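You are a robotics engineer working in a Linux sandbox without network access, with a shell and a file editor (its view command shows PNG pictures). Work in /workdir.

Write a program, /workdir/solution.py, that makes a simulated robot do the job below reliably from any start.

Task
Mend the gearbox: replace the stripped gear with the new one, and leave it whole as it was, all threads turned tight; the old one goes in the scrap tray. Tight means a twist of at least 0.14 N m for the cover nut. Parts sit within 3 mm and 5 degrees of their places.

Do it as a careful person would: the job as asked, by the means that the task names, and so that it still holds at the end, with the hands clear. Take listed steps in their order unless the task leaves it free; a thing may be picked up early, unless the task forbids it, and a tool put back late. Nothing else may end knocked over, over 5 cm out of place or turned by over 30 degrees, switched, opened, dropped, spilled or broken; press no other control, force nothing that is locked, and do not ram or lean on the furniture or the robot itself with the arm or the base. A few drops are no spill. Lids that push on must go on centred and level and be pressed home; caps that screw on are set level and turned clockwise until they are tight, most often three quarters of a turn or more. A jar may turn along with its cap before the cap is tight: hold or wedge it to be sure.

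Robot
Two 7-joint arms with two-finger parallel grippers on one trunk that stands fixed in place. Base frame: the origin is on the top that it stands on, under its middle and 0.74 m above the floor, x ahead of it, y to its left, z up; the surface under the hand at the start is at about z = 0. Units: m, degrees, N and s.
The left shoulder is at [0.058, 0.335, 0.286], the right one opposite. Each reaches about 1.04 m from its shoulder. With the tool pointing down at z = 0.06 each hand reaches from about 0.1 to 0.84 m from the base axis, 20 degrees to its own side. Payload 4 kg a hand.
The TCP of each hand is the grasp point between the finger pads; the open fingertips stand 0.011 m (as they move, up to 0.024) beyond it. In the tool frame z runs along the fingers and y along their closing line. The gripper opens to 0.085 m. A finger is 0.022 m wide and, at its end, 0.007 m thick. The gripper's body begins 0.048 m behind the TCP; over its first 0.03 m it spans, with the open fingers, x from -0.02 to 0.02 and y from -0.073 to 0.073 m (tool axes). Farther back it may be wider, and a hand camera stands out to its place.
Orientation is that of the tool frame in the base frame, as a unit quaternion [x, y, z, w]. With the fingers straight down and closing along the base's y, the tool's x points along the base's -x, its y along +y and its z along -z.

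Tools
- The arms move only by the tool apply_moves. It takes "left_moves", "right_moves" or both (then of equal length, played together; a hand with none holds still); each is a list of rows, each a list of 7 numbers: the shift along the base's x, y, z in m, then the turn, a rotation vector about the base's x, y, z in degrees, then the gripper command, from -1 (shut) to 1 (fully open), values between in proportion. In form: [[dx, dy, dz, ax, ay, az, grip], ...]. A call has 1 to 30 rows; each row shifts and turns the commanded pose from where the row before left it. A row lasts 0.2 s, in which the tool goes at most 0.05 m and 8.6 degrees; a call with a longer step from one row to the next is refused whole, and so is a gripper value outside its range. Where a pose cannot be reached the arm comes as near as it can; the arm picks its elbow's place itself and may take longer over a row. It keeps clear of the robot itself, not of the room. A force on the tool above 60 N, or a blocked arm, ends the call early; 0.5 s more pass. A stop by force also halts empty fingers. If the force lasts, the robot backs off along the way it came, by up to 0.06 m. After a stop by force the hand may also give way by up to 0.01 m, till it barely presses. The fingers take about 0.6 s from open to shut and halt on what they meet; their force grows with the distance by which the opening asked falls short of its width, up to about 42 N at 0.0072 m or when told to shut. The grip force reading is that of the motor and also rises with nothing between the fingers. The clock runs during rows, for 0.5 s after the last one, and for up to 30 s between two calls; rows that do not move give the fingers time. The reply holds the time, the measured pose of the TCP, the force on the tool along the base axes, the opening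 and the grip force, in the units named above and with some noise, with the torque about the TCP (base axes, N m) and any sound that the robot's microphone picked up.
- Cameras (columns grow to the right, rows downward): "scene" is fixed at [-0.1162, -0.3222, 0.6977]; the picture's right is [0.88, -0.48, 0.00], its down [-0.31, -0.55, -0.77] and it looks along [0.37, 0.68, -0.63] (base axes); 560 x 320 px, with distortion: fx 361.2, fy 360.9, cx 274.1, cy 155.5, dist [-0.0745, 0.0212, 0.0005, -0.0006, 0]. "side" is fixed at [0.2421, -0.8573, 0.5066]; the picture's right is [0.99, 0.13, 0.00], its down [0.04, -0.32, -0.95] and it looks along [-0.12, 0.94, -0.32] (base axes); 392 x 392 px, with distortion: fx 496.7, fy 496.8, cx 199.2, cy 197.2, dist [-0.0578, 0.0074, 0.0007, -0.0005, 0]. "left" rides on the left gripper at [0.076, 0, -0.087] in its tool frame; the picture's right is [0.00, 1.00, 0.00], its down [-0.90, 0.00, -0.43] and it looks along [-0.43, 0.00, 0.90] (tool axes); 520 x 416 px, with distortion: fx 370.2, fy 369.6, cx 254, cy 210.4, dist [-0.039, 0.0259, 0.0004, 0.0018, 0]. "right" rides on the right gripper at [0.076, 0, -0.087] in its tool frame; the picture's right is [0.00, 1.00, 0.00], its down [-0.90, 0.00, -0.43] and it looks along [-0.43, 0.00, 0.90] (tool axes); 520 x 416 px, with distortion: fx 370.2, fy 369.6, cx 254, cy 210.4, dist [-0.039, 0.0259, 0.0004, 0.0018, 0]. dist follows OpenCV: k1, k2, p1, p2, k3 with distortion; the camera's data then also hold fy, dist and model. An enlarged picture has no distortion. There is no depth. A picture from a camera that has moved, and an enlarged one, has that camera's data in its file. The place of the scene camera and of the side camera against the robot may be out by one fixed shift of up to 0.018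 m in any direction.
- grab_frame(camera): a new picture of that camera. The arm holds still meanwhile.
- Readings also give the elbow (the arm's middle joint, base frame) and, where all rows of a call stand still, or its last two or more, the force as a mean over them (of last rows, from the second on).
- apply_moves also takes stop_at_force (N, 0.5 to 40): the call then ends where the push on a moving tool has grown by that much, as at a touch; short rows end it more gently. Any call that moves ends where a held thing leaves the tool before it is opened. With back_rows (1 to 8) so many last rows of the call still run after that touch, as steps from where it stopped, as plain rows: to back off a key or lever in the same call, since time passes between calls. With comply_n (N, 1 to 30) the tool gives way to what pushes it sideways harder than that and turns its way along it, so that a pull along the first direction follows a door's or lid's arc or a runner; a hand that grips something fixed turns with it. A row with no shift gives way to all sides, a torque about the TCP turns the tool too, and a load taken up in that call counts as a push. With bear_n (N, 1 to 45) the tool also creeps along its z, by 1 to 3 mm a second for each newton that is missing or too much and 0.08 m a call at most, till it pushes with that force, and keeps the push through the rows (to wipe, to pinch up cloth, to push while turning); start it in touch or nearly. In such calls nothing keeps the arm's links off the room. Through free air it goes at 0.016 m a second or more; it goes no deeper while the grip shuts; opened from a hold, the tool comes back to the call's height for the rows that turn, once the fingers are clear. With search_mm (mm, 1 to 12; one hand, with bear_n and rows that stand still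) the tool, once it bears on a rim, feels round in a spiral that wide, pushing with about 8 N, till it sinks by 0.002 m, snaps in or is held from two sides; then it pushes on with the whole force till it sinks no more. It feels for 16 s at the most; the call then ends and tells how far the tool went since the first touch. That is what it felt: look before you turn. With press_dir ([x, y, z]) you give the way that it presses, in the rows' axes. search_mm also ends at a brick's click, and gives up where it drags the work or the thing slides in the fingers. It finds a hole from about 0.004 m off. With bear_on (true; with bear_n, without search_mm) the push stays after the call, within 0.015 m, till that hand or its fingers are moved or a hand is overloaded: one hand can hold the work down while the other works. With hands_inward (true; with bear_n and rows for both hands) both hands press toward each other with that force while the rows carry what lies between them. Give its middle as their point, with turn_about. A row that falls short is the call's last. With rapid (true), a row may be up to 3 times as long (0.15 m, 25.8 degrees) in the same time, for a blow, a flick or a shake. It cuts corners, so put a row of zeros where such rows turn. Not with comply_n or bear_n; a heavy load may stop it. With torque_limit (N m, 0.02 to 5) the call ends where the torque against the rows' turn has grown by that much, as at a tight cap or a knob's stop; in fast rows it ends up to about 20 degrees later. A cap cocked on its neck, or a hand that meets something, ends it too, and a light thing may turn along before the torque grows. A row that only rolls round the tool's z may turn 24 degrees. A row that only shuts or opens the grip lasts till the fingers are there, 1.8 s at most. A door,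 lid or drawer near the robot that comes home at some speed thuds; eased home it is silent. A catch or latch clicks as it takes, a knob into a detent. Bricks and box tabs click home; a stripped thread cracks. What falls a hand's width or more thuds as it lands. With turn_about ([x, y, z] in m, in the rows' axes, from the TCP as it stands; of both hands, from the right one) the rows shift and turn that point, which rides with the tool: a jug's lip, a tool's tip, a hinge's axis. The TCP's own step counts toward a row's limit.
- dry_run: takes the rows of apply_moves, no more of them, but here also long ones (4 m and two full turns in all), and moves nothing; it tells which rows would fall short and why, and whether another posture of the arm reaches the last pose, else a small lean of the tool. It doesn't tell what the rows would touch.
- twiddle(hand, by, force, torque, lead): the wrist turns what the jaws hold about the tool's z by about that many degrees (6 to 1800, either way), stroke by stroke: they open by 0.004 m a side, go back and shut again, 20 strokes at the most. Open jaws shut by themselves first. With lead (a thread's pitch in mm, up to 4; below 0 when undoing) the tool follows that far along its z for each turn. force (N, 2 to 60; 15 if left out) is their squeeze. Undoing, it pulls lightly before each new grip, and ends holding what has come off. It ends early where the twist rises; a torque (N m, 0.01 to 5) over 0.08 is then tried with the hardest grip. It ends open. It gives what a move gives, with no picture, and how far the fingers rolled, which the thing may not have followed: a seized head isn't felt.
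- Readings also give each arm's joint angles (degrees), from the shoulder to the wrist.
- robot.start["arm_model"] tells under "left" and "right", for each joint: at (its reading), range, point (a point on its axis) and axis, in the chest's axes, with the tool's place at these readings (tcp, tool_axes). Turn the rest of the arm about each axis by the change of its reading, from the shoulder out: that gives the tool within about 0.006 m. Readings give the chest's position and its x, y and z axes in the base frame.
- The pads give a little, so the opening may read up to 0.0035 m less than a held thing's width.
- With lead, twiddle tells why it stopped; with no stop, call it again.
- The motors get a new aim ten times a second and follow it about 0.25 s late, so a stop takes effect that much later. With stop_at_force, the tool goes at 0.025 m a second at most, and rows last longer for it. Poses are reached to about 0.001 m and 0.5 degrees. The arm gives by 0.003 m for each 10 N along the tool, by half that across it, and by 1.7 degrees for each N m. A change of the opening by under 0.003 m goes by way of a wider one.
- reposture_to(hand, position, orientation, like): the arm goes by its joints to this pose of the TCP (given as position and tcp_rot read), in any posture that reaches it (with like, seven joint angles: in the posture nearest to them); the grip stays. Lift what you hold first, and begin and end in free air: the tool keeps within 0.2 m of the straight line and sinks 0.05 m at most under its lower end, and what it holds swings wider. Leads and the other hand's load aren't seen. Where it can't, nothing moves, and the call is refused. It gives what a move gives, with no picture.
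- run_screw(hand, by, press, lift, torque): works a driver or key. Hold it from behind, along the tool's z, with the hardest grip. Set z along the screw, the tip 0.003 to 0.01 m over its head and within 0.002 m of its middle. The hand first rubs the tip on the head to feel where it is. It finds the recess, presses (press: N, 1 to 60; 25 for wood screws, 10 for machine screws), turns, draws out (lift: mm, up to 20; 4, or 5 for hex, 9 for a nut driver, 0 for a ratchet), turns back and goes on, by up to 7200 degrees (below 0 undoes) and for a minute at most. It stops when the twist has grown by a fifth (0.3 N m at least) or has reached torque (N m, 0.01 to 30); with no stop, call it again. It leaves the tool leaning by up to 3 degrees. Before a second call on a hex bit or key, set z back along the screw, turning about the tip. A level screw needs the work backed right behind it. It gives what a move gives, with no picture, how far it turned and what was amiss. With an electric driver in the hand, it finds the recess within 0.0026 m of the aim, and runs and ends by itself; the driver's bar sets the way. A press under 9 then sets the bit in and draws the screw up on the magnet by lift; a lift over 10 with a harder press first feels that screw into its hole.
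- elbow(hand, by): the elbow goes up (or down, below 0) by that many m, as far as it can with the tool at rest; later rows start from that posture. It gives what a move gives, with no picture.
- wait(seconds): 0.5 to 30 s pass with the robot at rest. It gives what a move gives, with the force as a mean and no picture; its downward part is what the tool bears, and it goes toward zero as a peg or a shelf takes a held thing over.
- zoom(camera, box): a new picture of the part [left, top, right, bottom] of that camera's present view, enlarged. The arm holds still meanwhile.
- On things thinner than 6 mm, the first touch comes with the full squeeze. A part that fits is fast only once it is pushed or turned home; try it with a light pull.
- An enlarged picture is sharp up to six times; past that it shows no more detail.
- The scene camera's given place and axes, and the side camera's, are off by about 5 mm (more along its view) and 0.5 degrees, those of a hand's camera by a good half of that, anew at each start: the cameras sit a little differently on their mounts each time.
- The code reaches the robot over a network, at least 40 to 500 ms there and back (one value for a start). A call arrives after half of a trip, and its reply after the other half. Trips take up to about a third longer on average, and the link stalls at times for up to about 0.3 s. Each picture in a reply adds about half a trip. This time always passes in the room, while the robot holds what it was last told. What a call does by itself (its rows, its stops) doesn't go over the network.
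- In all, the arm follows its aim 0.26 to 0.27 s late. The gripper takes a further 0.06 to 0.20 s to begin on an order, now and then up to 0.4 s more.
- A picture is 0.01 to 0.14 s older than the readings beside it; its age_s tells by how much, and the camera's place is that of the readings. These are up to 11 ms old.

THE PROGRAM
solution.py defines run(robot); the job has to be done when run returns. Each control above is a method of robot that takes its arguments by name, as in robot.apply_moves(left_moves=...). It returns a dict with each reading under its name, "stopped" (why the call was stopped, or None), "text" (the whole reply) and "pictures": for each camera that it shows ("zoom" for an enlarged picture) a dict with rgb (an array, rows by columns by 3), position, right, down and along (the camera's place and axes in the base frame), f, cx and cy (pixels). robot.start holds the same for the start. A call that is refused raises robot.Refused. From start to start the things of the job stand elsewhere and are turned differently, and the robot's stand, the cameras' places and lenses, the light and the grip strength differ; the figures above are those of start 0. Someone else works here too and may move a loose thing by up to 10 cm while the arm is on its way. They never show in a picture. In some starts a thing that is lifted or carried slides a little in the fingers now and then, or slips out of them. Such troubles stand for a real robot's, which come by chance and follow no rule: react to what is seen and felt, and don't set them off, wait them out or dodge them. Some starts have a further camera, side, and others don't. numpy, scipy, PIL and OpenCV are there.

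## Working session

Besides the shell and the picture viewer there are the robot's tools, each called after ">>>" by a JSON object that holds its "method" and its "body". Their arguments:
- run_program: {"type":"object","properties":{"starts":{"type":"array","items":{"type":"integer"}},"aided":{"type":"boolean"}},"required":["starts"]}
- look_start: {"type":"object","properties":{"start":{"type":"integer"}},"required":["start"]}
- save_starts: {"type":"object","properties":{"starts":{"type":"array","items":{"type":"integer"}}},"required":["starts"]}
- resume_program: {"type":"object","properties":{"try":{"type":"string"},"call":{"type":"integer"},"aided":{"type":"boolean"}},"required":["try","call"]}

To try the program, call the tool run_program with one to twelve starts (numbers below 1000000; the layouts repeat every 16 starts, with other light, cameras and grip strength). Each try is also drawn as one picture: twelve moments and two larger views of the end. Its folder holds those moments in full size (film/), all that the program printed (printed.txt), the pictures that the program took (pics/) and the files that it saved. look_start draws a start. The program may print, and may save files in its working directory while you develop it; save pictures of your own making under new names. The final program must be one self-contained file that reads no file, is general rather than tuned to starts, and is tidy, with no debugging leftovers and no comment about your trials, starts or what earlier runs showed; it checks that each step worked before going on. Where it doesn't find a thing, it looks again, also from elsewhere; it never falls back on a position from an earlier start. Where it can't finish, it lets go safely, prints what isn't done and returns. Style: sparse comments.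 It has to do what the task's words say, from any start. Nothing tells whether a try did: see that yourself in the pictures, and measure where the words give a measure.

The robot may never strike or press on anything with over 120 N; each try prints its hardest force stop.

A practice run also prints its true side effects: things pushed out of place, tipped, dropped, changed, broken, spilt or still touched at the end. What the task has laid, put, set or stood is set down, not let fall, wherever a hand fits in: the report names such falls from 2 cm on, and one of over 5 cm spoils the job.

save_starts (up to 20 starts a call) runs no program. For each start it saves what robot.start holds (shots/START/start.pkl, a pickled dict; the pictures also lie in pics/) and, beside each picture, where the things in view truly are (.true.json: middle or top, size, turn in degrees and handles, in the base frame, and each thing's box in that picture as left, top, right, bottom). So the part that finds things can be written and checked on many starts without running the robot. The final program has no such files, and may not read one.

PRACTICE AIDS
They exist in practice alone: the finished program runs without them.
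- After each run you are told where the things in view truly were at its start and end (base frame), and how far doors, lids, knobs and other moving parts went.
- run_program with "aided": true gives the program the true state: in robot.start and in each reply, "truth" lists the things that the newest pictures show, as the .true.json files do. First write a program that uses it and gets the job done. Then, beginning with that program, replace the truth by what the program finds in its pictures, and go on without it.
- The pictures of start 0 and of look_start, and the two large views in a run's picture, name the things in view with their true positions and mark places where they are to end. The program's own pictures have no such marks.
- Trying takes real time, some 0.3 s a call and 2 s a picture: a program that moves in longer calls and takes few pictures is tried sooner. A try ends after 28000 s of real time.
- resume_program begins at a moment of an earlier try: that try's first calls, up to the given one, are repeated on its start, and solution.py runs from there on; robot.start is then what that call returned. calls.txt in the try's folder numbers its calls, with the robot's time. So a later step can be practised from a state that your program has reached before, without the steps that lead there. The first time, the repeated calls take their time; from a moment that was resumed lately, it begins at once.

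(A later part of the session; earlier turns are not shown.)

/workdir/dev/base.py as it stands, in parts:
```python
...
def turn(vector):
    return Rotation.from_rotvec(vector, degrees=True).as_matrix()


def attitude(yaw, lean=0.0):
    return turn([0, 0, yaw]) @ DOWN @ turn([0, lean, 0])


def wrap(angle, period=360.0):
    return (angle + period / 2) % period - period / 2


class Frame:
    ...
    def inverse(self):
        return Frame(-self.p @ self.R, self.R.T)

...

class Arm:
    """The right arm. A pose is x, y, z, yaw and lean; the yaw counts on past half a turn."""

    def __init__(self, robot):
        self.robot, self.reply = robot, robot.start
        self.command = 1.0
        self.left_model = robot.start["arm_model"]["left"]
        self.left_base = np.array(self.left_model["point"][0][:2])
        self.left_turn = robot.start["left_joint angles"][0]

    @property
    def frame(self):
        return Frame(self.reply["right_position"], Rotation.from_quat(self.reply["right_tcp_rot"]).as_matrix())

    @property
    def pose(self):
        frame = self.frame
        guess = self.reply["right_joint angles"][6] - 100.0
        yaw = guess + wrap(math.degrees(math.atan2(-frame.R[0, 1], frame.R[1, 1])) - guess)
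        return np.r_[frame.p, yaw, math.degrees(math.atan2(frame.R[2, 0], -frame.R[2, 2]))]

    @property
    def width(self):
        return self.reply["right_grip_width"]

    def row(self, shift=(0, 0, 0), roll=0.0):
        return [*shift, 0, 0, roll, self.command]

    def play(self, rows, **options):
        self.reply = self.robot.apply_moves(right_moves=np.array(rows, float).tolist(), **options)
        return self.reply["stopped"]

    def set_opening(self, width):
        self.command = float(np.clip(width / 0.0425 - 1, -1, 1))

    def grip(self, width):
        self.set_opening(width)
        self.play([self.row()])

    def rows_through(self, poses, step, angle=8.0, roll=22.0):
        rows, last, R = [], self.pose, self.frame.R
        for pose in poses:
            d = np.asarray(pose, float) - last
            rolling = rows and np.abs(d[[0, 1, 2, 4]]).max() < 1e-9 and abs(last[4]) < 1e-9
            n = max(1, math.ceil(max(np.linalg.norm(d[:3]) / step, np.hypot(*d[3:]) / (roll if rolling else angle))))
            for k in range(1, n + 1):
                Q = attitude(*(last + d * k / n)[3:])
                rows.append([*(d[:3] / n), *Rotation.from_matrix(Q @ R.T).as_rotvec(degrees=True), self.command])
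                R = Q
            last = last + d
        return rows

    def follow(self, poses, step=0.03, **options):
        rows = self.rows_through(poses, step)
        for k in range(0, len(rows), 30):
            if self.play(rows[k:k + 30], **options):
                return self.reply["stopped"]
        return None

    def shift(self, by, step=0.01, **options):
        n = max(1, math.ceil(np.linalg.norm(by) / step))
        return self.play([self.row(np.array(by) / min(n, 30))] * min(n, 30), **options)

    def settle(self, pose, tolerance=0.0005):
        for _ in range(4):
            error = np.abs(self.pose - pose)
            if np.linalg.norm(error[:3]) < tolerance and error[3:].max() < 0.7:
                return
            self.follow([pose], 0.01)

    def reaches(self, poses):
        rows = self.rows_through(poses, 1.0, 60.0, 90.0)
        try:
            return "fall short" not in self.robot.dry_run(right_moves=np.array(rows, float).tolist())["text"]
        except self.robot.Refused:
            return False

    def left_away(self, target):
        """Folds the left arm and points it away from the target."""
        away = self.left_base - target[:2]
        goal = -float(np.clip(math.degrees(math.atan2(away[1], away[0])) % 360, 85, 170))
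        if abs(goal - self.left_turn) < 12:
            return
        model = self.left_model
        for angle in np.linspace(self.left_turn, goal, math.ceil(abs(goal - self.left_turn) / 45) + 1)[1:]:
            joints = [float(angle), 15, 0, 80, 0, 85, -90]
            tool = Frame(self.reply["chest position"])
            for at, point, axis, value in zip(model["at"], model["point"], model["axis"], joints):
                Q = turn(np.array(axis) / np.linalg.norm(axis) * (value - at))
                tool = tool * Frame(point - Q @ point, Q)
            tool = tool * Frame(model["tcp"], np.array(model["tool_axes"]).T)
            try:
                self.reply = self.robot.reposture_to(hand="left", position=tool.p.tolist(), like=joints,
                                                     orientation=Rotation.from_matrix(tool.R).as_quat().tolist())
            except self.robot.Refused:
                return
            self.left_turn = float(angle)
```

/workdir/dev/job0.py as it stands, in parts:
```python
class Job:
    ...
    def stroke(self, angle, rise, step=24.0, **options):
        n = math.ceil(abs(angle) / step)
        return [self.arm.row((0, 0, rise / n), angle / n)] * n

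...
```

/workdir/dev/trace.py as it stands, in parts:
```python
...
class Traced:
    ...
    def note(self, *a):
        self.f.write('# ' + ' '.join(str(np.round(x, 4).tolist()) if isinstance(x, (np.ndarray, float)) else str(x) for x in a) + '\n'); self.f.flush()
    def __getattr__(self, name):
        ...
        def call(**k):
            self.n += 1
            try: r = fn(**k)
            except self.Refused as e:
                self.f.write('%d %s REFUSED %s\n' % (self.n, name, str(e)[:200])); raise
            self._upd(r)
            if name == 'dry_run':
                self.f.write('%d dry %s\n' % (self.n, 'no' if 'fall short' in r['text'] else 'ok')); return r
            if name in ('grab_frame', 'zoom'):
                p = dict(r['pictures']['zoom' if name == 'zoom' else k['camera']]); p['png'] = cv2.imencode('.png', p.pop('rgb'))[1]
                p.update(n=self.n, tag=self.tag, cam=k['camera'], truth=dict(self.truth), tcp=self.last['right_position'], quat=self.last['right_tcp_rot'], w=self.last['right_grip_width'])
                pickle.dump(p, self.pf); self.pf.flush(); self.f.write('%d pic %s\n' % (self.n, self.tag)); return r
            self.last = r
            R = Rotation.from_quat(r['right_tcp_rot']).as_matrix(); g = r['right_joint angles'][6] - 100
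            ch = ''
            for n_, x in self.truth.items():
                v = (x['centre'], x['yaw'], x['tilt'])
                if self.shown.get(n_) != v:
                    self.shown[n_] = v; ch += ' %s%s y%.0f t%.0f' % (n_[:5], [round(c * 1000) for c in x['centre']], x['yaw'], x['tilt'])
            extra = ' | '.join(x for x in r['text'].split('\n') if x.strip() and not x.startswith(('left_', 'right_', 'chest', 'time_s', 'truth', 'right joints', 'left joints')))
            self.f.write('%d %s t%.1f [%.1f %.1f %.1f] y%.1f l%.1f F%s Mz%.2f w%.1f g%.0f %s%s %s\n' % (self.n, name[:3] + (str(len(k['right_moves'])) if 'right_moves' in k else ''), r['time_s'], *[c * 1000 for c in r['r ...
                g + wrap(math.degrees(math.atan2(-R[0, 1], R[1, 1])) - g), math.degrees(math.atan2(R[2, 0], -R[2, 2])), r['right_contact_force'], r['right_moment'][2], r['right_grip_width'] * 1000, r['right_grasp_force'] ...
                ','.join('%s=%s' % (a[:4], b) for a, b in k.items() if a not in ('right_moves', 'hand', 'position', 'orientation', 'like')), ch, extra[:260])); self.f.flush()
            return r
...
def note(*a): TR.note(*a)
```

```bash
cd /workdir && for s in 1 2; do echo == $s; grep -e '^#' -e bear runs/022_start$s/log.txt | cut -c1-260 ; done
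```

```text
== 1
# press 0.014 15
9 app6 t22.9 [160.5 228.8 100.0] y-150.0 l0.0 F[-1.2, -5.0, 15.1] Mz-0.06 w13.8 g1 bear=15 
10 app20 t27.7 [165.7 228.6 100.4] y-190.0 l0.4 F[5.0, -2.9, 13.7] Mz0.11 w14.8 g2 bear=15 nut[160, 228, 69] y-92 t0 
# press 0.014 25
16 app6 t36.0 [160.3 228.4 99.8] y-150.2 l0.3 F[-1.7, -7.3, 25.3] Mz-0.01 w15.4 g3 bear=25 
17 app20 t38.9 [162.8 229.4 100.0] y-168.2 l0.2 F[-1.0, 0.3, -0.4] Mz0.02 w13.5 g0 bear=25 nut[160, 228, 69] y-93 t0 stopped in row 11 (right hand): the held thing left the tool; the commanded pose is now the measured one
# press 0.014 35
23 app6 t46.5 [159.6 229.0 99.8] y-150.1 l0.1 F[-3.4, -9.9, 34.3] Mz-0.06 w15.6 g4 bear=35 
24 app20 t51.3 [166.5 229.0 100.2] y-190.1 l0.5 F[3.5, -8.4, 36.1] Mz0.26 w15.9 g4 bear=35 nut[160, 228, 69] y-97 t0 
# press 0.01 45
29 app6 t59.1 [160.3 228.8 100.2] y-150.0 l-0.1 F[-4.9, -13.1, 44.9] Mz-0.06 w11.2 g4 bear=45 
30 app20 t60.9 [161.8 229.5 100.3] y-156.5 l-0.0 F[0.5, 0.2, 0.0] Mz-0.03 w9.8 g0 bear=45 nut[160, 227, 69] y-98 t0 stopped in row 5 (right hand): the held thing left the tool; the commanded pose is now the measured one
# press 0.014 45
34 app6 t66.3 [158.7 229.7 99.7] y-150.1 l0.2 F[-4.7, -12.4, 44.5] Mz-0.10 w16.1 g5 bear=45 nut[160, 228, 69] y-97 t0 
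35 app20 t71.1 [166.7 230.4 100.2] y-189.6 l-0.1 F[4.0, -9.4, 44.7] Mz0.32 w16.1 g5 bear=45 nut[160, 228, 69] y-100 t0 
# press 0.016 45
43 app6 t82.4 [158.6 230.8 99.7] y-149.9 l0.2 F[-3.5, -12.9, 43.3] Mz-0.14 w18.2 g6 bear=45 
44 app20 t87.3 [167.5 231.0 100.0] y-189.6 l0.1 F[5.5, -10.1, 44.2] Mz0.29 w18.2 g5 bear=45 nut[160, 228, 69] y-101 t0 
== 2
# press 0.014 15
9 app6 t22.1 [159.6 228.9 100.0] y-150.1 l0.1 F[-1.3, -3.5, 14.9] Mz-0.01 w14.1 g1 bear=15 
10 app20 t26.9 [165.2 228.7 100.2] y-189.8 l0.2 F[5.5, -2.2, 14.4] Mz0.12 w14.1 g1 bear=15 nut[160, 228, 69] y-92 t0 
# press 0.014 25
14 app6 t32.9 [159.7 228.4 99.8] y-150.2 l-0.3 F[-3.2, -8.2, 24.8] Mz-0.01 w15.4 g3 bear=25 nut[160, 228, 69] y-92 t0 
15 app20 t37.7 [165.9 229.0 100.1] y-190.0 l0.1 F[4.6, -6.5, 25.3] Mz0.16 w15.4 g3 bear=25 nut[160, 228, 69] y-95 t0 
# press 0.014 35
20 app6 t44.8 [158.8 229.0 100.0] y-149.9 l0.2 F[-3.5, -9.4, 35.9] Mz-0.05 w15.5 g4 bear=35 
21 app20 t49.6 [166.1 229.3 100.1] y-189.5 l0.3 F[5.0, -7.1, 36.1] Mz0.27 w15.5 g4 bear=35 nut[160, 228, 69] y-98 t0 
# press 0.01 45
26 app6 t57.2 [158.8 229.2 100.2] y-150.3 l0.2 F[-4.7, -13.3, 45.1] Mz-0.05 w11.7 g4 bear=45 
27 app20 t58.8 [159.6 229.8 100.3] y-155.2 l0.1 F[-0.2, -0.6, 1.0] Mz0.01 w9.4 g0 bear=45 stopped in row 5 (right hand): the held thing left the tool; the commanded pose is now the measured one
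# press 0.014 45
32 app6 t65.1 [159.4 230.1 99.8] y-150.0 l0.4 F[-4.9, -12.4, 44.3] Mz-0.10 w16.5 g5 bear=45 
33 app20 t69.8 [167.5 230.3 100.1] y-189.6 l0.1 F[4.5, -10.4, 43.4] Mz0.35 w16.5 g5 bear=45 nut[160, 228, 69] y-100 t0 
# press 0.016 45
41 app6 t80.6 [159.4 229.8 99.4] y-150.2 l0.2 F[-3.6, -11.4, 43.5] Mz-0.04 w18.6 g6 bear=45 
42 app20 t85.4 [167.4 230.1 99.8] y-189.9 l-0.1 F[5.2, -10.4, 47.4] Mz0.30 w18.9 g6 bear=45 
```

```bash
cd /workdir && sed -i "s/ Mz%.2f / M%s /; s/r\['right_moment'\]\[2\], r\['right_grip_width'\]/r['right_moment'], r['right_grip_width']/" dev/trace.py && cat > dev/e17.py <<'EOF'
def run(robot):
    j=Job(robot); a=j.arm; a.left_away(np.array([0.16,0.23])); a.grip(0.028)
    a.follow([[0.25,0.05,0.33,0,0],[0.19,0.12,0.2,0,0],[0.19,0.12,0.2,-150,0],[0.16,0.228,0.12,-150,0]])
    P=np.array([0.16,0.228,0.0883,-150,0])
    def regrip(P=P):
        a.grip(0.028); a.follow([P]); a.settle(P,0.001); a.grip(0)
    note('pull'); regrip()
    for k in range(5): a.play([a.row((0,0,0.0007))]*3+[a.row()]*2)
    note('plain'); regrip(); a.play(j.stroke(-60,0,3.0)); a.play(j.stroke(-60,0,3.0))
    for k in range(2):
        note('impact'); a.grip(0.034); a.follow([P+[0,0,0,40,0]]); a.settle(P+[0,0,0,40,0],0.001)
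        o,c=0.028/0.0425-1,-1
        a.play(([[0,0,0,0,0,-5,c]]*3+[[0,0,0,0,0,-5,o]]*3)*5)
    note('pry'); Q=P+[0,0,0.002,0,0]; regrip(Q)
    x=a.frame.R[:,0]
    for k in range(3): a.play([[0,0,0,*(x*1.5),-1]]*2,turn_about=[0,0,-0.02])
    a.play(j.stroke(-30,0,2.0),turn_about=(np.array([0.16,0.228,0.07])-a.frame.p).tolist())
    a.grip(0.034); a.follow([P+[0,0,0.03,0,0]])
    for w,d in ((0.013,0.005),(0.0105,0.007),(0.009,0.008)):
        note('wedge',w,d)
        Q=np.array([0.16+0.023,0.228,0.0883,-170,0]); x=attitude(-170)[:,0]; Q[:2]=P[:2]+x[:2]*0.023
        a.follow([Q+[0,0,0.03,0,0]]); a.grip(w); a.follow([Q]); a.settle(Q,0.001)
        a.shift(-x*0.008,0.001,stop_at_force=3)
        a.shift(-x*d*0.6,0.001); a.shift(-x*d*0.6,0.001)
        a.play(j.stroke(-20,0,1.0),turn_about=(np.array([0.16,0.228,0.07])-a.frame.p+x*0.007).tolist())
        a.shift(a.frame.R[:,0]*0.016,0.002); a.shift([0,0,0.03])
    a.grip(0.028); a.shift([0,0,0.02])
EOF
cat dev/base.py dev/sight_aided.py dev/job0.py dev/e17.py dev/trace.py > solution.py
```

```text
(no output)
```

>>> {"method": "run_program", "body": {"starts": [2], "aided": true}}

```text
start 2: the program ran to its end; ended at 90 s after 39 calls; force stops 0; side effects: sg worn is still touched; picture: runs/023_start2/film.png
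truly, at the start (base frame, m): new gear middle [0.241, 0.186, 0.024], turned 70.0 degrees; clutch spindle middle [0.16, 0.173, 0.057], turned -90.0 degrees; gear cover middle [0.16, 0.19, 0.058], turned -90.0 degrees; cover nut middle [0.16, 0.228, 0.069], turned -90.0 degrees; stripped gear middle [0.16, 0.197, 0.046], turned -90.0 degrees; scrap tray top [0.044, 0.172, 0.004], turned -12.0 degrees; gearbox leaflet middle [0.391, 0.178, 0.133], turned -90.0 degrees; former cheek middle [0.213, -0.192, 0.02], turned -88.0 degrees; gear block middle [0.17, 0.335, 0.009], turned -90.0 degrees; former cheek middle [0.125, -0.192, 0.02], turned -90.0 degrees; scrap tray middle [0.044, 0.172, 0.013], turned -12.0 degrees; cheek rest middle [0.125, -0.192, 0.009], turned -90.0 degrees
truly, at the end (base frame, m): new gear middle [0.241, 0.186, 0.024], turned 70.0 degrees; clutch spindle middle [0.16, 0.173, 0.057], turned -90.0 degrees; gear cover middle [0.16, 0.19, 0.058], turned -90.0 degrees; cover nut middle [0.16, 0.228, 0.069], turned -104.0 degrees; stripped gear middle [0.16, 0.197, 0.046], turned -127.0 degrees; scrap tray top [0.044, 0.172, 0.004], turned -12.0 degrees; gear block middle [0.17, 0.335, 0.009], turned -90.0 degrees; scrap tray middle [0.044, 0.172, 0.013], turned -12.0 degrees; gearbox leaflet middle [0.391, 0.178, 0.133], turned -90.0 degrees; former cheek middle [0.125, -0.192, 0.02], turned -90.0 degrees; former cheek middle [0.213, -0.192, 0.02], turned -88.0 degrees; cheek rest middle [0.125, -0.192, 0.009], turned -90.0 degrees; former cheek middle [0.037, -0.192, 0.02], turned -92.0 degrees
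e "solution.py", line 704, in run
    try: _run(TR)
         ~~~~^^^^
  File "solution.py", line 647, in run
    a.grip(0.034); a.follow([P+[0,0,0.03,0,0]])
                   ~~~~~~~~^^^^^^^^^^^^^^^^^^^^
  File "solution.py", line 203, in follow
    if self.play(rows[k:k + 30], **options):
       ~~~~~~~~~^^^^^^^^^^^^^^^^^^^^^^^^^^^
  File "solution.py", line 177, in play
    self.reply = self.robot.apply_moves(right_moves=np.array(rows, float).tolist(), **options)
                 ~~~~~~~~~~~~~~~~~~~~~~^^^^^^^^^^^^^^^^^^^^^^^^^^^^^^^^^^^^^^^^^^^^^^^^^^^^^^^
  File "solution.py", line 676, in call
    try: r = fn(**k)
             ~~^^^^^
           ~~~~~~~~~~~~^^
Refused: row 1 steps farther than a row can; nothing moved

sim 89 s, real 93 s, 39 calls
```

```bash
cd /workdir && sed -n '/# pull/,$p' runs/023_start2/log.txt | grep -v 'app1 .* g0 *$' | cut -c1-230
```

```text
# pull
8 app1 t20.2 [160.0 227.9 88.4] y-149.6 l-0.1 F[-0.6, -0.6, 0.3] M[0.12, -0.03, 0.05] w19.9 g21  
9 app5 t22.0 [159.9 228.0 88.4] y-149.7 l-0.1 F[2.8, -0.4, -8.2] M[-0.01, -0.04, 0.01] w19.9 g21  
10 app5 t23.8 [159.9 228.0 88.5] y-149.7 l-0.2 F[1.8, -0.7, -10.7] M[0.05, -0.04, -0.05] w19.9 g21  
11 app5 t25.5 [159.7 227.6 90.5] y-149.7 l-0.0 F[3.9, -1.1, -13.9] M[0.0, -0.04, 0.0] w19.9 g21  
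12 app5 t27.3 [159.4 227.7 92.7] y-149.7 l-0.1 F[1.5, 0.2, -14.1] M[-0.02, -0.07, -0.01] w19.9 g20  
13 app5 t29.1 [159.2 227.4 95.5] y-149.7 l-0.1 F[1.2, -1.0, -12.8] M[-0.01, -0.06, -0.02] w19.9 g21  
# plain
20 app1 t37.8 [159.9 227.7 88.2] y-150.2 l0.4 F[-0.8, 1.5, 0.3] M[0.04, 0.04, 0.0] w20.0 g21  
21 app20 t42.6 [160.9 227.0 88.4] y-210.0 l0.3 F[-2.2, -3.0, 1.6] M[-0.05, 0.05, 0.09] w20.0 g21  nut[160, 228, 69] y-100 t0 
22 app20 t47.4 [160.1 227.2 88.3] y-269.8 l-0.1 F[-2.5, -1.0, 0.7] M[-0.02, 0.02, 0.14] w20.0 g21  nut[160, 228, 69] y-101 t0 
# impact
24 app21 t53.5 [158.5 227.2 88.5] y-110.0 l0.1 F[1.0, 0.5, 0.1] M[-0.04, 0.0, 0.02] w33.9 g0  strip[160, 197, 46] y-111 t0 
26 app30 t61.3 [159.8 228.9 87.9] y-260.0 l-0.2 F[-0.5, 0.4, 0.1] M[0.0, 0.03, -0.01] w28.5 g0  nut[160, 228, 69] y-102 t0 
# impact
28 app19 t67.0 [160.0 227.2 88.8] y-110.0 l0.2 F[0.1, -0.1, -0.9] M[0.04, 0.04, -0.01] w34.4 g0  strip[160, 197, 46] y-127 t0 
29 app30 t73.8 [159.2 227.9 88.6] y-259.9 l0.0 F[-0.4, -0.7, 0.9] M[0.01, 0.04, 0.02] w28.4 g0  nut[160, 228, 69] y-103 t0 
# pry
31 app14 t78.4 [159.8 228.0 89.2] y-150.2 l0.1 F[-0.1, 1.0, -0.1] M[0.02, 0.02, -0.03] w28.4 g0  
33 app1 t80.7 [159.9 227.5 90.3] y-149.9 l0.0 F[0.5, -2.4, 0.7] M[0.09, 0.09, 0.01] w20.0 g21  
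34 app2 t82.1 [160.5 226.6 89.9] y-149.7 l0.3 F[-1.1, 0.3, -1.0] M[-0.13, -0.07, -0.03] w20.1 g21 turn=[0, 0, -0.02] 
35 app2 t83.3 [161.0 225.9 89.8] y-150.1 l0.0 F[-0.7, 1.6, 0.4] M[-0.18, -0.19, 0.06] w20.9 g21 turn=[0, 0, -0.02] 
36 app2 t84.5 [161.4 224.8 90.0] y-150.0 l0.2 F[0.7, 0.4, 0.1] M[-0.11, -0.08, 0.01] w21.5 g21 turn=[0, 0, -0.02] 
37 app15 t88.2 [160.5 224.3 91.1] y-179.8 l0.2 F[2.3, -2.8, 0.0] M[-0.19, -0.07, 0.06] w20.9 g21 turn=[-0.0013999999999999846, 0.0032000000000000084, -0.01999999999999999] nut[160, 228, 69] y-104 t0 
39 apply_moves REFUSED row 1 steps farther than a row can; nothing moved
# Traceback (most recent call last):
  File "solution.py", line 704, in run
    try: _run(TR)
         ~~~~^^^^
  File "solution.py", line 647, in run
    a.grip(0.034); a.follow([P+[0,0,0.03,0,0]])
                   ~~~~~~~~^^^^^^^^^^^^^^^^^^^^
  File "solution.py", line 203, in follow
    if self.play(rows[k:k + 30], **options):
       ~~~~~~~~~^^^^^^^^^^^^^^^^^^^^^^^^^^^
  File "solution.py", line 177, in play
    self.reply = self.robot.apply_moves(right_moves=np.array(rows, float).tolist(), **options)
                 ~~~~~~~~~~~~~~~~~~~~~~^^^^^^^^^^^^^^^^^^^^^^^^^^^^^^^^^^^^^^^^^^^^^^^^^^^^^^^
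  File "solution.py", line 676, in call
    try: r = fn(**k)
             ~~^^^^^
           ~~~~~~~~~~~~^^
Refused: row 1 steps farther than a row can; nothing moved
```

```bash
cd /workdir && python3 - <<'EOF'
s=open('dev/base.py').read()
old=s[s.index("class Arm:"):s.index("    def left_away")]
new='''class Arm:
    """The right arm. A pose is x, y, z, yaw and lean; the yaw counts on past half a turn."""

    def __init__(self, robot):
        self.robot, self.reply = robot, robot.start
        self.command, self.aim = 1.0, self.frame
        self.left_model = robot.start["arm_model"]["left"]
        self.left_base = np.array(self.left_model["point"][0][:2])
        self.left_turn = robot.start["left_joint angles"][0]

    @property
    def frame(self):
        return Frame(self.reply["right_position"], Rotation.from_quat(self.reply["right_tcp_rot"]).as_matrix())

    @property
    def pose(self):
        return self.pose_of(self.frame)

    @property
    def width(self):
        return self.reply["right_grip_width"]

    @property
    def force(self):
        return np.array(self.reply["right_contact_force"])

    def pose_of(self, frame):
        guess = self.reply["right_joint angles"][6] - 100.0
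        yaw = guess + wrap(math.degrees(math.atan2(-frame.R[0, 1], frame.R[1, 1])) - guess)
        return np.r_[frame.p, yaw, math.degrees(math.atan2(frame.R[2, 0], -frame.R[2, 2]))]

    def row(self, shift=(0, 0, 0), roll=0.0):
        return [*shift, 0, 0, roll, self.command]

    def play(self, rows, **options):
        rows = np.array(rows, float)
        self.reply = self.robot.apply_moves(right_moves=rows.tolist(), **options)
        for row in rows:
            self.aim = Frame(self.aim.p + row[:3], turn(row[3:6]) @ self.aim.R)
        off = self.aim.inverse() * self.frame
        astray = np.linalg.norm(off.p) > 0.012 or Rotation.from_matrix(off.R).magnitude() > 0.08
        if self.reply["stopped"] or "bear_n" in options or astray:
            self.aim = self.frame
        return self.reply["stopped"]

    def set_opening(self, width):
        self.command = float(np.clip(width / 0.0425 - 1, -1, 1))

    def grip(self, width):
        self.set_opening(width)
        self.play([self.row()])

    def rows_through(self, poses, step, angle=8.0, roll=22.0):
        rows, last, R = [], self.pose_of(self.aim), self.aim.R
        slant = math.degrees(abs(math.asin(R[2, 1])))
        for pose in poses:
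            d = np.asarray(pose, float) - last
            if rows and np.abs(d).max() < 1e-6:
                continue
            rolling = rows and np.abs(d[[0, 1, 2, 4]]).max() < 1e-6 and abs(last[4]) < 1e-6
            n = max(np.linalg.norm(d[:3]) / step, (np.hypot(*d[3:]) + slant) / (roll if rolling else angle))
            n = max(1, math.ceil(n))
            for k in range(1, n + 1):
                Q = attitude(*(last + d * k / n)[3:]) @ turn([math.degrees(math.asin(R[2, 1])) * (k / n - 1) if slant else 0, 0, 0])
                rows.append([*(d[:3] / n), *Rotation.from_matrix(Q @ R.T).as_rotvec(degrees=True), self.command])
                R = Q
            last, slant = last + d, 0.0
        return rows

    def follow(self, poses, step=0.03, **options):
        rows = self.rows_through(poses, step)
        for k in range(0, len(rows), 30):
            if self.play(rows[k:k + 30], **options):
                return self.reply["stopped"]
        return None

    def shift(self, by, step=0.01, **options):
        n = int(np.clip(math.ceil(np.linalg.norm(by) / step), 1, 30))
        return self.play([self.row(np.array(by) / n)] * n, **options)

    def settle(self, pose, tolerance=0.0007, tries=4):
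        for _ in range(tries):
            error = pose[:3] - self.frame.p
            if np.linalg.norm(error * [1, 1, 0.6]) < tolerance:
                return
            self.shift(0.7 * error)

    def reaches(self, poses):
        rows = self.rows_through(poses, 1.0, 60.0, 90.0)
        try:
            return "fall short" not in self.robot.dry_run(right_moves=np.array(rows, float).tolist())["text"]
        except self.robot.Refused:
            return False

'''
new=new.replace('''                Q = attitude(*(last + d * k / n)[3:]) @ turn([math.degrees(math.asin(R[2, 1])) * (k / n - 1) if slant else 0, 0, 0])
''','''                Q = attitude(*(last + d * k / n)[3:]) @ turn(slant * (1 - k / n))
''').replace('''        slant = math.degrees(abs(math.asin(R[2, 1])))
''','''        slant = Rotation.from_matrix(attitude(*last[3:]).T @ R).as_rotvec(degrees=True)
''').replace("(np.hypot(*d[3:]) + slant)","(np.hypot(*d[3:]) + np.linalg.norm(slant))").replace("last, slant = last + d, 0.0","last, slant = last + d, np.zeros(3)")
open('dev/base.py','w').write(s.replace(old,new))
EOF
cat > dev/e17.py <<'EOF'
def run(robot):
    j=Job(robot); a=j.arm; a.left_away(np.array([0.16,0.23])); a.grip(0.028)
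    a.follow([[0.25,0.05,0.33,0,0],[0.19,0.12,0.2,0,0],[0.19,0.12,0.2,-150,0],[0.16,0.228,0.12,-150,0]])
    P=np.array([0.16,0.228,0.0883,-150,0])
    def regrip(P=P):
        a.grip(0.028); a.follow([P]); a.settle(P,0.001); a.grip(0)
    note('plain'); regrip(); a.play(j.stroke(-60,0,3.0)); a.grip(0.028); a.shift([0,0,0.03])
    for w,d in ((0.0135,0.004),(0.012,0.006),(0.0105,0.008),(0.009,0.009)):
        note('wedge',w,d)
        Q=np.array([0.16+0.023,0.228,0.0883,-170,0]); x=attitude(-170)[:,0]; Q[:2]=P[:2]+x[:2]*0.023
        a.follow([Q+[0,0,0.03,0,0]]); a.grip(w); a.follow([Q]); a.settle(Q,0.001)
        a.shift(-x*0.008,0.001,stop_at_force=3)
        a.shift(-x*d*0.5,0.001); a.shift(-x*d*0.5,0.001)
        C=np.array([0.16,0.228,0.0883])
        for k in range(2):
            rows=[]; p=a.aim.p.copy()
            for i in range(10):
                q=C+turn([0,0,-1.5])@(p-C); rows.append(a.row(q-p,-1.5)); p=q
            a.play(rows)
        a.shift(a.frame.R[:,0]*0.016,0.002); a.shift([0,0,0.03])
    a.grip(0.028); a.shift([0,0,0.02])
EOF
cat dev/base.py dev/sight_aided.py dev/job0.py dev/e17.py dev/trace.py > solution.py
```

```text
(no output)
```

>>> {"method": "run_program", "body": {"starts": [2], "aided": true}}

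```text
start 2: the program ran to its end; ended at 111 s after 57 calls; force stops 0; side effects: none; picture: runs/024_start2/film.png
truly, at the start (base frame, m): new gear middle [0.241, 0.186, 0.024], turned 70.0 degrees; clutch spindle middle [0.16, 0.173, 0.057], turned -90.0 degrees; gear cover middle [0.16, 0.19, 0.058], turned -90.0 degrees; cover nut middle [0.16, 0.228, 0.069], turned -90.0 degrees; stripped gear middle [0.16, 0.197, 0.046], turned -90.0 degrees; scrap tray top [0.044, 0.172, 0.004], turned -12.0 degrees; gearbox leaflet middle [0.391, 0.178, 0.133], turned -90.0 degrees; former cheek middle [0.213, -0.192, 0.02], turned -88.0 degrees; gear block middle [0.17, 0.335, 0.009], turned -90.0 degrees; former cheek middle [0.125, -0.192, 0.02], turned -90.0 degrees; scrap tray middle [0.044, 0.172, 0.013], turned -12.0 degrees; cheek rest middle [0.125, -0.192, 0.009], turned -90.0 degrees
truly, at the end (base frame, m): new gear middle [0.241, 0.186, 0.024], turned 70.0 degrees; clutch spindle middle [0.16, 0.173, 0.057], turned -90.0 degrees; gear cover middle [0.16, 0.19, 0.058], turned -90.0 degrees; cover nut middle [0.16, 0.228, 0.069], turned -100.0 degrees; stripped gear middle [0.16, 0.197, 0.046], turned -90.0 degrees; scrap tray top [0.044, 0.172, 0.004], turned -12.0 degrees; gear block middle [0.17, 0.335, 0.009], turned -90.0 degrees; scrap tray middle [0.044, 0.172, 0.013], turned -12.0 degrees; gearbox leaflet middle [0.391, 0.178, 0.133], turned -90.0 degrees; former cheek middle [0.213, -0.192, 0.02], turned -88.0 degrees; former cheek middle [0.125, -0.192, 0.02], turned -90.0 degrees; cheek rest middle [0.125, -0.192, 0.009], turned -90.0 degrees
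sim 111 s, real 119 s, 57 calls
```

```bash
cd /workdir && sed -n '/# plain/,$p' runs/024_start2/log.txt | grep -v 'app1 .* g0 *$' | cut -c1-200
```

```text
# plain
7 app2 t19.2 [161.3 227.2 86.4] y-150.2 l0.0 F[0.2, 0.1, -0.5] M[0.0, 0.03, -0.01] w27.5 g0  
9 app1 t21.4 [160.4 227.7 88.6] y-150.1 l0.1 F[-0.1, -0.3, -0.9] M[0.02, 0.0, 0.0] w20.0 g20  
10 app20 t26.2 [158.0 228.7 89.2] y-209.8 l-0.1 F[-1.4, -1.3, 0.1] M[-0.05, 0.02, 0.13] w20.0 g21  nut[160, 228, 69] y-100 t0 
12 app3 t28.7 [159.1 229.4 120.2] y-209.9 l-0.1 F[0.1, -0.3, 0.0] M[0.0, -0.01, -0.01] w28.3 g0  forme[213, -192, 20] y-88 t0 
# wedge 0.0135 0.004
13 app6 t30.7 [182.6 231.8 118.3] y-169.8 l-0.0 F[0.1, -0.1, -0.3] M[0.0, -0.01, -0.02] w28.3 g0  forme[125, -192, 20] y-90 t0 
15 app2 t33.2 [180.6 232.7 89.1] y-169.9 l-0.0 F[-0.7, 0.9, 0.9] M[-0.02, 0.0, 0.01] w13.9 g0  
17 app9 t37.2 [177.5 230.8 87.7] y-169.9 l-0.0 F[1.2, 0.7, 1.0] M[0.01, 0.0, -0.01] w14.4 g1 stop=3 stopped in row 9 (right hand): the force on the tool changed by as much as was asked; the commanded 
18 app3 t38.6 [177.4 230.7 87.7] y-170.0 l0.2 F[2.8, 1.2, -1.7] M[0.01, -0.07, 0.0] w14.4 g1  
19 app3 t40.0 [177.3 230.6 87.7] y-170.0 l0.3 F[4.7, 1.7, -1.1] M[0.03, -0.12, -0.09] w14.4 g0  
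20 app10 t42.8 [176.9 226.1 87.7] y-185.0 l0.7 F[5.9, 1.2, 0.4] M[0.04, -0.16, 0.03] w15.3 g2  forme[37, -192, 20] y-92 t0 
21 app10 t45.5 [176.4 221.4 87.6] y-200.4 l0.5 F[5.1, -1.2, 0.1] M[-0.03, -0.11, 0.0] w15.1 g1  
22 app8 t47.2 [178.5 220.5 87.3] y-200.1 l0.1 F[-0.1, -1.0, 0.3] M[0.01, -0.01, 0.01] w14.4 g0  stopped in row 5 (right hand): the held thing left the tool; the commanded pose is now the measured one
23 app3 t48.6 [178.7 220.9 117.8] y-200.1 l0.1 F[-0.9, -0.3, 0.7] M[0.03, -0.01, -0.01] w14.4 g0  
# wedge 0.012 0.006
24 app4 t50.2 [182.8 232.9 119.0] y-169.9 l0.1 F[-0.3, -0.1, 0.4] M[0.0, 0.01, -0.02] w14.4 g0  forme[125, -192, 20] y-90 t0 
28 app9 t56.1 [178.2 230.7 88.2] y-170.0 l0.2 F[0.6, 0.7, -0.1] M[-0.01, -0.02, 0.0] w12.9 g1 stop=3 stopped in row 9 (right hand): the force on the tool changed by as much as was asked; the commanded
29 app4 t57.7 [178.0 230.6 88.2] y-170.1 l0.4 F[4.8, 1.4, -1.1] M[0.05, -0.1, -0.03] w12.9 g0  
30 app4 t59.9 [177.7 230.6 88.3] y-170.1 l0.6 F[8.3, 2.3, -0.5] M[0.0, -0.15, -0.02] w13.2 g2  
31 app10 t62.6 [178.1 225.9 88.4] y-185.3 l0.6 F[7.3, -0.7, 0.4] M[0.01, -0.15, 0.0] w13.2 g2  forme[37, -192, 20] y-92 t0 
32 app10 t66.0 [168.5 224.7 88.0] y-199.7 l-0.1 F[-1.2, 1.8, 0.0] M[0.02, 0.02, 0.02] w20.1 g17  nut[160, 228, 69] y-101 t0 
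33 app8 t68.4 [185.1 219.1 88.3] y-199.9 l0.1 F[-0.6, -0.3, -0.3] M[0.02, -0.02, 0.05] w11.6 g0  nut[160, 228, 69] y-100 t0 stopped in row 8 (right hand): the held thing left the tool; the commanded p
34 app3 t69.7 [184.4 219.9 117.8] y-199.9 l0.1 F[0.2, 0.4, 1.0] M[0.0, -0.01, 0.04] w11.6 g0  
# wedge 0.0105 0.008
35 app4 t71.3 [184.3 232.6 117.7] y-170.0 l-0.4 F[1.4, -0.4, -0.6] M[0.02, 0.06, -0.03] w11.6 g0  forme[125, -192, 20] y-90 t0 
39 app9 t76.5 [179.6 231.0 88.5] y-170.4 l0.0 F[2.0, 0.8, -0.5] M[0.03, -0.06, -0.03] w7.8 g2 stop=3 stopped in row 8 (right hand): the force on the tool changed by as much as was asked; the commanded
40 app5 t78.3 [179.4 231.0 88.5] y-170.6 l0.5 F[6.3, -0.8, 0.0] M[0.0, -0.11, -0.03] w7.6 g1  
41 app5 t80.1 [179.3 230.9 88.6] y-170.5 l0.5 F[10.6, 2.9, -1.2] M[0.07, -0.21, 0.0] w7.6 g1  
42 app10 t82.9 [178.8 225.9 89.2] y-185.4 l0.6 F[10.4, 0.0, 0.6] M[0.01, -0.2, 0.04] w10.8 g1  forme[37, -192, 20] y-92 t0 
43 app10 t85.7 [177.8 221.2 88.6] y-200.4 l0.5 F[10.7, -4.9, -0.4] M[-0.1, -0.17, 0.02] w10.3 g0  
44 app8 t88.0 [185.6 218.7 89.7] y-200.0 l-0.2 F[0.3, 0.6, 0.1] M[-0.03, 0.01, 0.01] w9.7 g0  
45 app3 t89.4 [186.1 219.3 120.1] y-200.0 l-0.2 F[-0.7, 0.9, 0.9] M[-0.01, -0.01, -0.03] w9.7 g0  
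# wedge 0.009 0.009
46 app4 t91.0 [182.5 233.1 119.7] y-169.7 l-0.3 F[-1.1, -0.3, 0.7] M[0.0, -0.01, 0.03] w9.7 g0  forme[125, -192, 20] y-90 t0 
49 app9 t95.2 [179.4 231.0 88.2] y-170.0 l-0.1 F[1.0, 0.7, 0.7] M[0.01, -0.03, -0.01] w9.3 g0 stop=3 stopped in row 7 (right hand): the force on the tool changed by as much as was asked; the commanded
50 app5 t97.5 [179.6 232.8 88.6] y-170.0 l0.4 F[7.4, 2.2, -0.3] M[0.04, -0.11, 0.04] w9.3 g0  
51 app5 t99.2 [178.7 231.1 88.5] y-170.2 l0.7 F[11.0, 3.4, 1.6] M[0.09, -0.21, 0.04] w9.8 g0  
52 app10 t102.0 [179.6 225.1 88.6] y-185.2 l0.5 F[12.6, -2.4, 1.0] M[-0.06, -0.2, -0.01] w8.2 g0  forme[37, -192, 20] y-92 t0 
53 app10 t104.8 [178.5 221.2 88.8] y-200.0 l0.5 F[12.2, -2.1, -0.2] M[-0.02, -0.23, 0.04] w8.2 g0  
54 app8 t107.2 [183.7 218.6 88.6] y-199.8 l-0.1 F[-0.4, -0.3, -0.7] M[0.04, -0.01, -0.02] w8.2 g0  
55 app3 t108.5 [184.2 218.6 118.5] y-199.7 l-0.1 F[-0.8, 0.0, 0.3] M[0.05, 0.03, -0.05] w8.2 g0  
57 app2 t110.9 [183.6 217.5 138.2] y-199.7 l-0.1 F[0.4, -0.3, -0.6] M[0.03, 0.02, -0.01] w28.2 g0  forme[125, -192, 20] y-90 t0 
```

```bash
cd /workdir && cat > dev/e18.py <<'EOF'
def run(robot):
    j=Job(robot); a=j.arm; a.left_away(np.array([0.16,0.23])); a.grip(0.028)
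    a.follow([[0.25,0.05,0.33,0,0],[0.19,0.12,0.2,0,0],[0.19,0.12,0.2,-150,0],[0.16,0.228,0.12,-150,0]])
    P=np.array([0.16,0.228,0.0905,-150,0]); C=np.array([0.16,0.228,0.071])
    def regrip(P=P):
        a.grip(0.028); a.follow([P]); a.settle(P); a.grip(0)
    def cock(tilts,rolls):
        rows=[]; R=a.aim.R.copy(); R0=R.copy(); t=r=0; p=a.aim.p.copy(); arm=R0.T@(p-C); 
        for dt,dr in zip(tilts,rolls):
            t+=dt; r+=dr; Q=turn([0,0,r])@R0@turn([t,0,0]); q=C+Q@arm
            rows.append([*(q-p),*Rotation.from_matrix(Q@R.T).as_rotvec(degrees=True),a.command]); R=Q; p=q
        a.play(rows)
    V={'static':([1]*5+[0]*15,[0]*5+[-2]*15),'slow':([0.4]*25,[-1.5]*25),'mid':([1]*10,[-3]*10),'fast':([3]*4,[-6]*4),'rock':(([2]*3+[-2]*6+[2]*3)*2,[-3]*24)}
    weak=TR.truth['new gear']['centre'][1]>0.3
    order=['static','slow','mid','fast','rock'] if weak else ['rock','fast','mid','slow','static']
    for name in order:
        for k in range(2):
            note(name); regrip(); cock(*V[name])
        note('undo')
        for k in range(5):
            regrip(); cock([1]*10,[1.2]*10)
            if TR.truth['nut']['yaw']>-97: break
    a.grip(0.028); a.follow([P+[0,0,0.03,0,0]])
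EOF
cat dev/base.py dev/sight_aided.py dev/job0.py dev/e18.py dev/trace.py > solution.py
```

```text
(no output)
```

>>> {"method": "run_program", "body": {"starts": [1,2], "aided": true}}

```text
start 1: the program ran to its end; ended at 250 s after 141 calls; force stops 0; side effects: none; picture: runs/025_start1/film.png
truly, at the start (base frame, m): new gear middle [0.239, 0.323, 0.024], turned 78.0 degrees; clutch spindle middle [0.16, 0.173, 0.057], turned -90.0 degrees; gear cover middle [0.16, 0.19, 0.058], turned -90.0 degrees; cover nut middle [0.16, 0.228, 0.069], turned -90.0 degrees; stripped gear middle [0.16, 0.197, 0.046], turned -90.0 degrees; scrap tray top [0.011, 0.18, 0.004], turned 171.0 degrees; gearbox leaflet middle [0.39, 0.182, 0.133], turned -89.0 degrees; gear block middle [0.17, 0.335, 0.009], turned -90.0 degrees; former cheek middle [0.213, -0.192, 0.02], turned -88.0 degrees
truly, at the end (base frame, m): new gear middle [0.239, 0.323, 0.024], turned 78.0 degrees; clutch spindle middle [0.16, 0.172, 0.057], turned -90.0 degrees; gear cover middle [0.16, 0.19, 0.058], turned -90.0 degrees; cover nut middle [0.16, 0.228, 0.069], turned -96.0 degrees; stripped gear middle [0.16, 0.197, 0.046], turned -94.0 degrees; scrap tray top [0.011, 0.18, 0.004], turned 171.0 degrees; gear block middle [0.17, 0.335, 0.009], turned -90.0 degrees; scrap tray middle [0.011, 0.18, 0.013], turned 171.0 degrees; gearbox leaflet middle [0.39, 0.182, 0.133], turned -89.0 degrees; former cheek middle [0.213, -0.192, 0.02], turned -88.0 degrees; cheek rest middle [0.125, -0.192, 0.009], turned -90.0 degrees
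sim 250 s, real 291 s, 141 calls

start 2: the program ran to its end; ended at 253 s after 151 calls; force stops 0; side effects: none; picture: runs/025_start2/film.png
truly, at the start (base frame, m): new gear middle [0.241, 0.186, 0.024], turned 70.0 degrees; clutch spindle middle [0.16, 0.173, 0.057], turned -90.0 degrees; gear cover middle [0.16, 0.19, 0.058], turned -90.0 degrees; cover nut middle [0.16, 0.228, 0.069], turned -90.0 degrees; stripped gear middle [0.16, 0.197, 0.046], turned -90.0 degrees; scrap tray top [0.044, 0.172, 0.004], turned -12.0 degrees; gearbox leaflet middle [0.391, 0.178, 0.133], turned -90.0 degrees; former cheek middle [0.213, -0.192, 0.02], turned -88.0 degrees; gear block middle [0.17, 0.335, 0.009], turned -90.0 degrees; former cheek middle [0.125, -0.192, 0.02], turned -90.0 degrees; scrap tray middle [0.044, 0.172, 0.013], turned -12.0 degrees; cheek rest middle [0.125, -0.192, 0.009], turned -90.0 degrees
truly, at the end (base frame, m): new gear middle [0.241, 0.186, 0.024], turned 70.0 degrees; clutch spindle middle [0.16, 0.173, 0.057], turned -90.0 degrees; gear cover middle [0.16, 0.19, 0.058], turned -90.0 degrees; cover nut middle [0.16, 0.228, 0.069], turned -96.0 degrees; stripped gear middle [0.16, 0.197, 0.046], turned -90.0 degrees; scrap tray top [0.044, 0.172, 0.004], turned -12.0 degrees; gear block middle [0.17, 0.335, 0.009], turned -90.0 degrees; scrap tray middle [0.044, 0.172, 0.013], turned -12.0 degrees; gearbox leaflet middle [0.391, 0.178, 0.133], turned -90.0 degrees; former cheek middle [0.125, -0.192, 0.02], turned -90.0 degrees; former cheek middle [0.213, -0.192, 0.02], turned -88.0 degrees; cheek rest middle [0.125, -0.192, 0.009], turned -90.0 degrees; former cheek middle [0.037, -0.192, 0.02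], turned -92.0 degrees
sim 253 s, real 297 s, 151 calls
```

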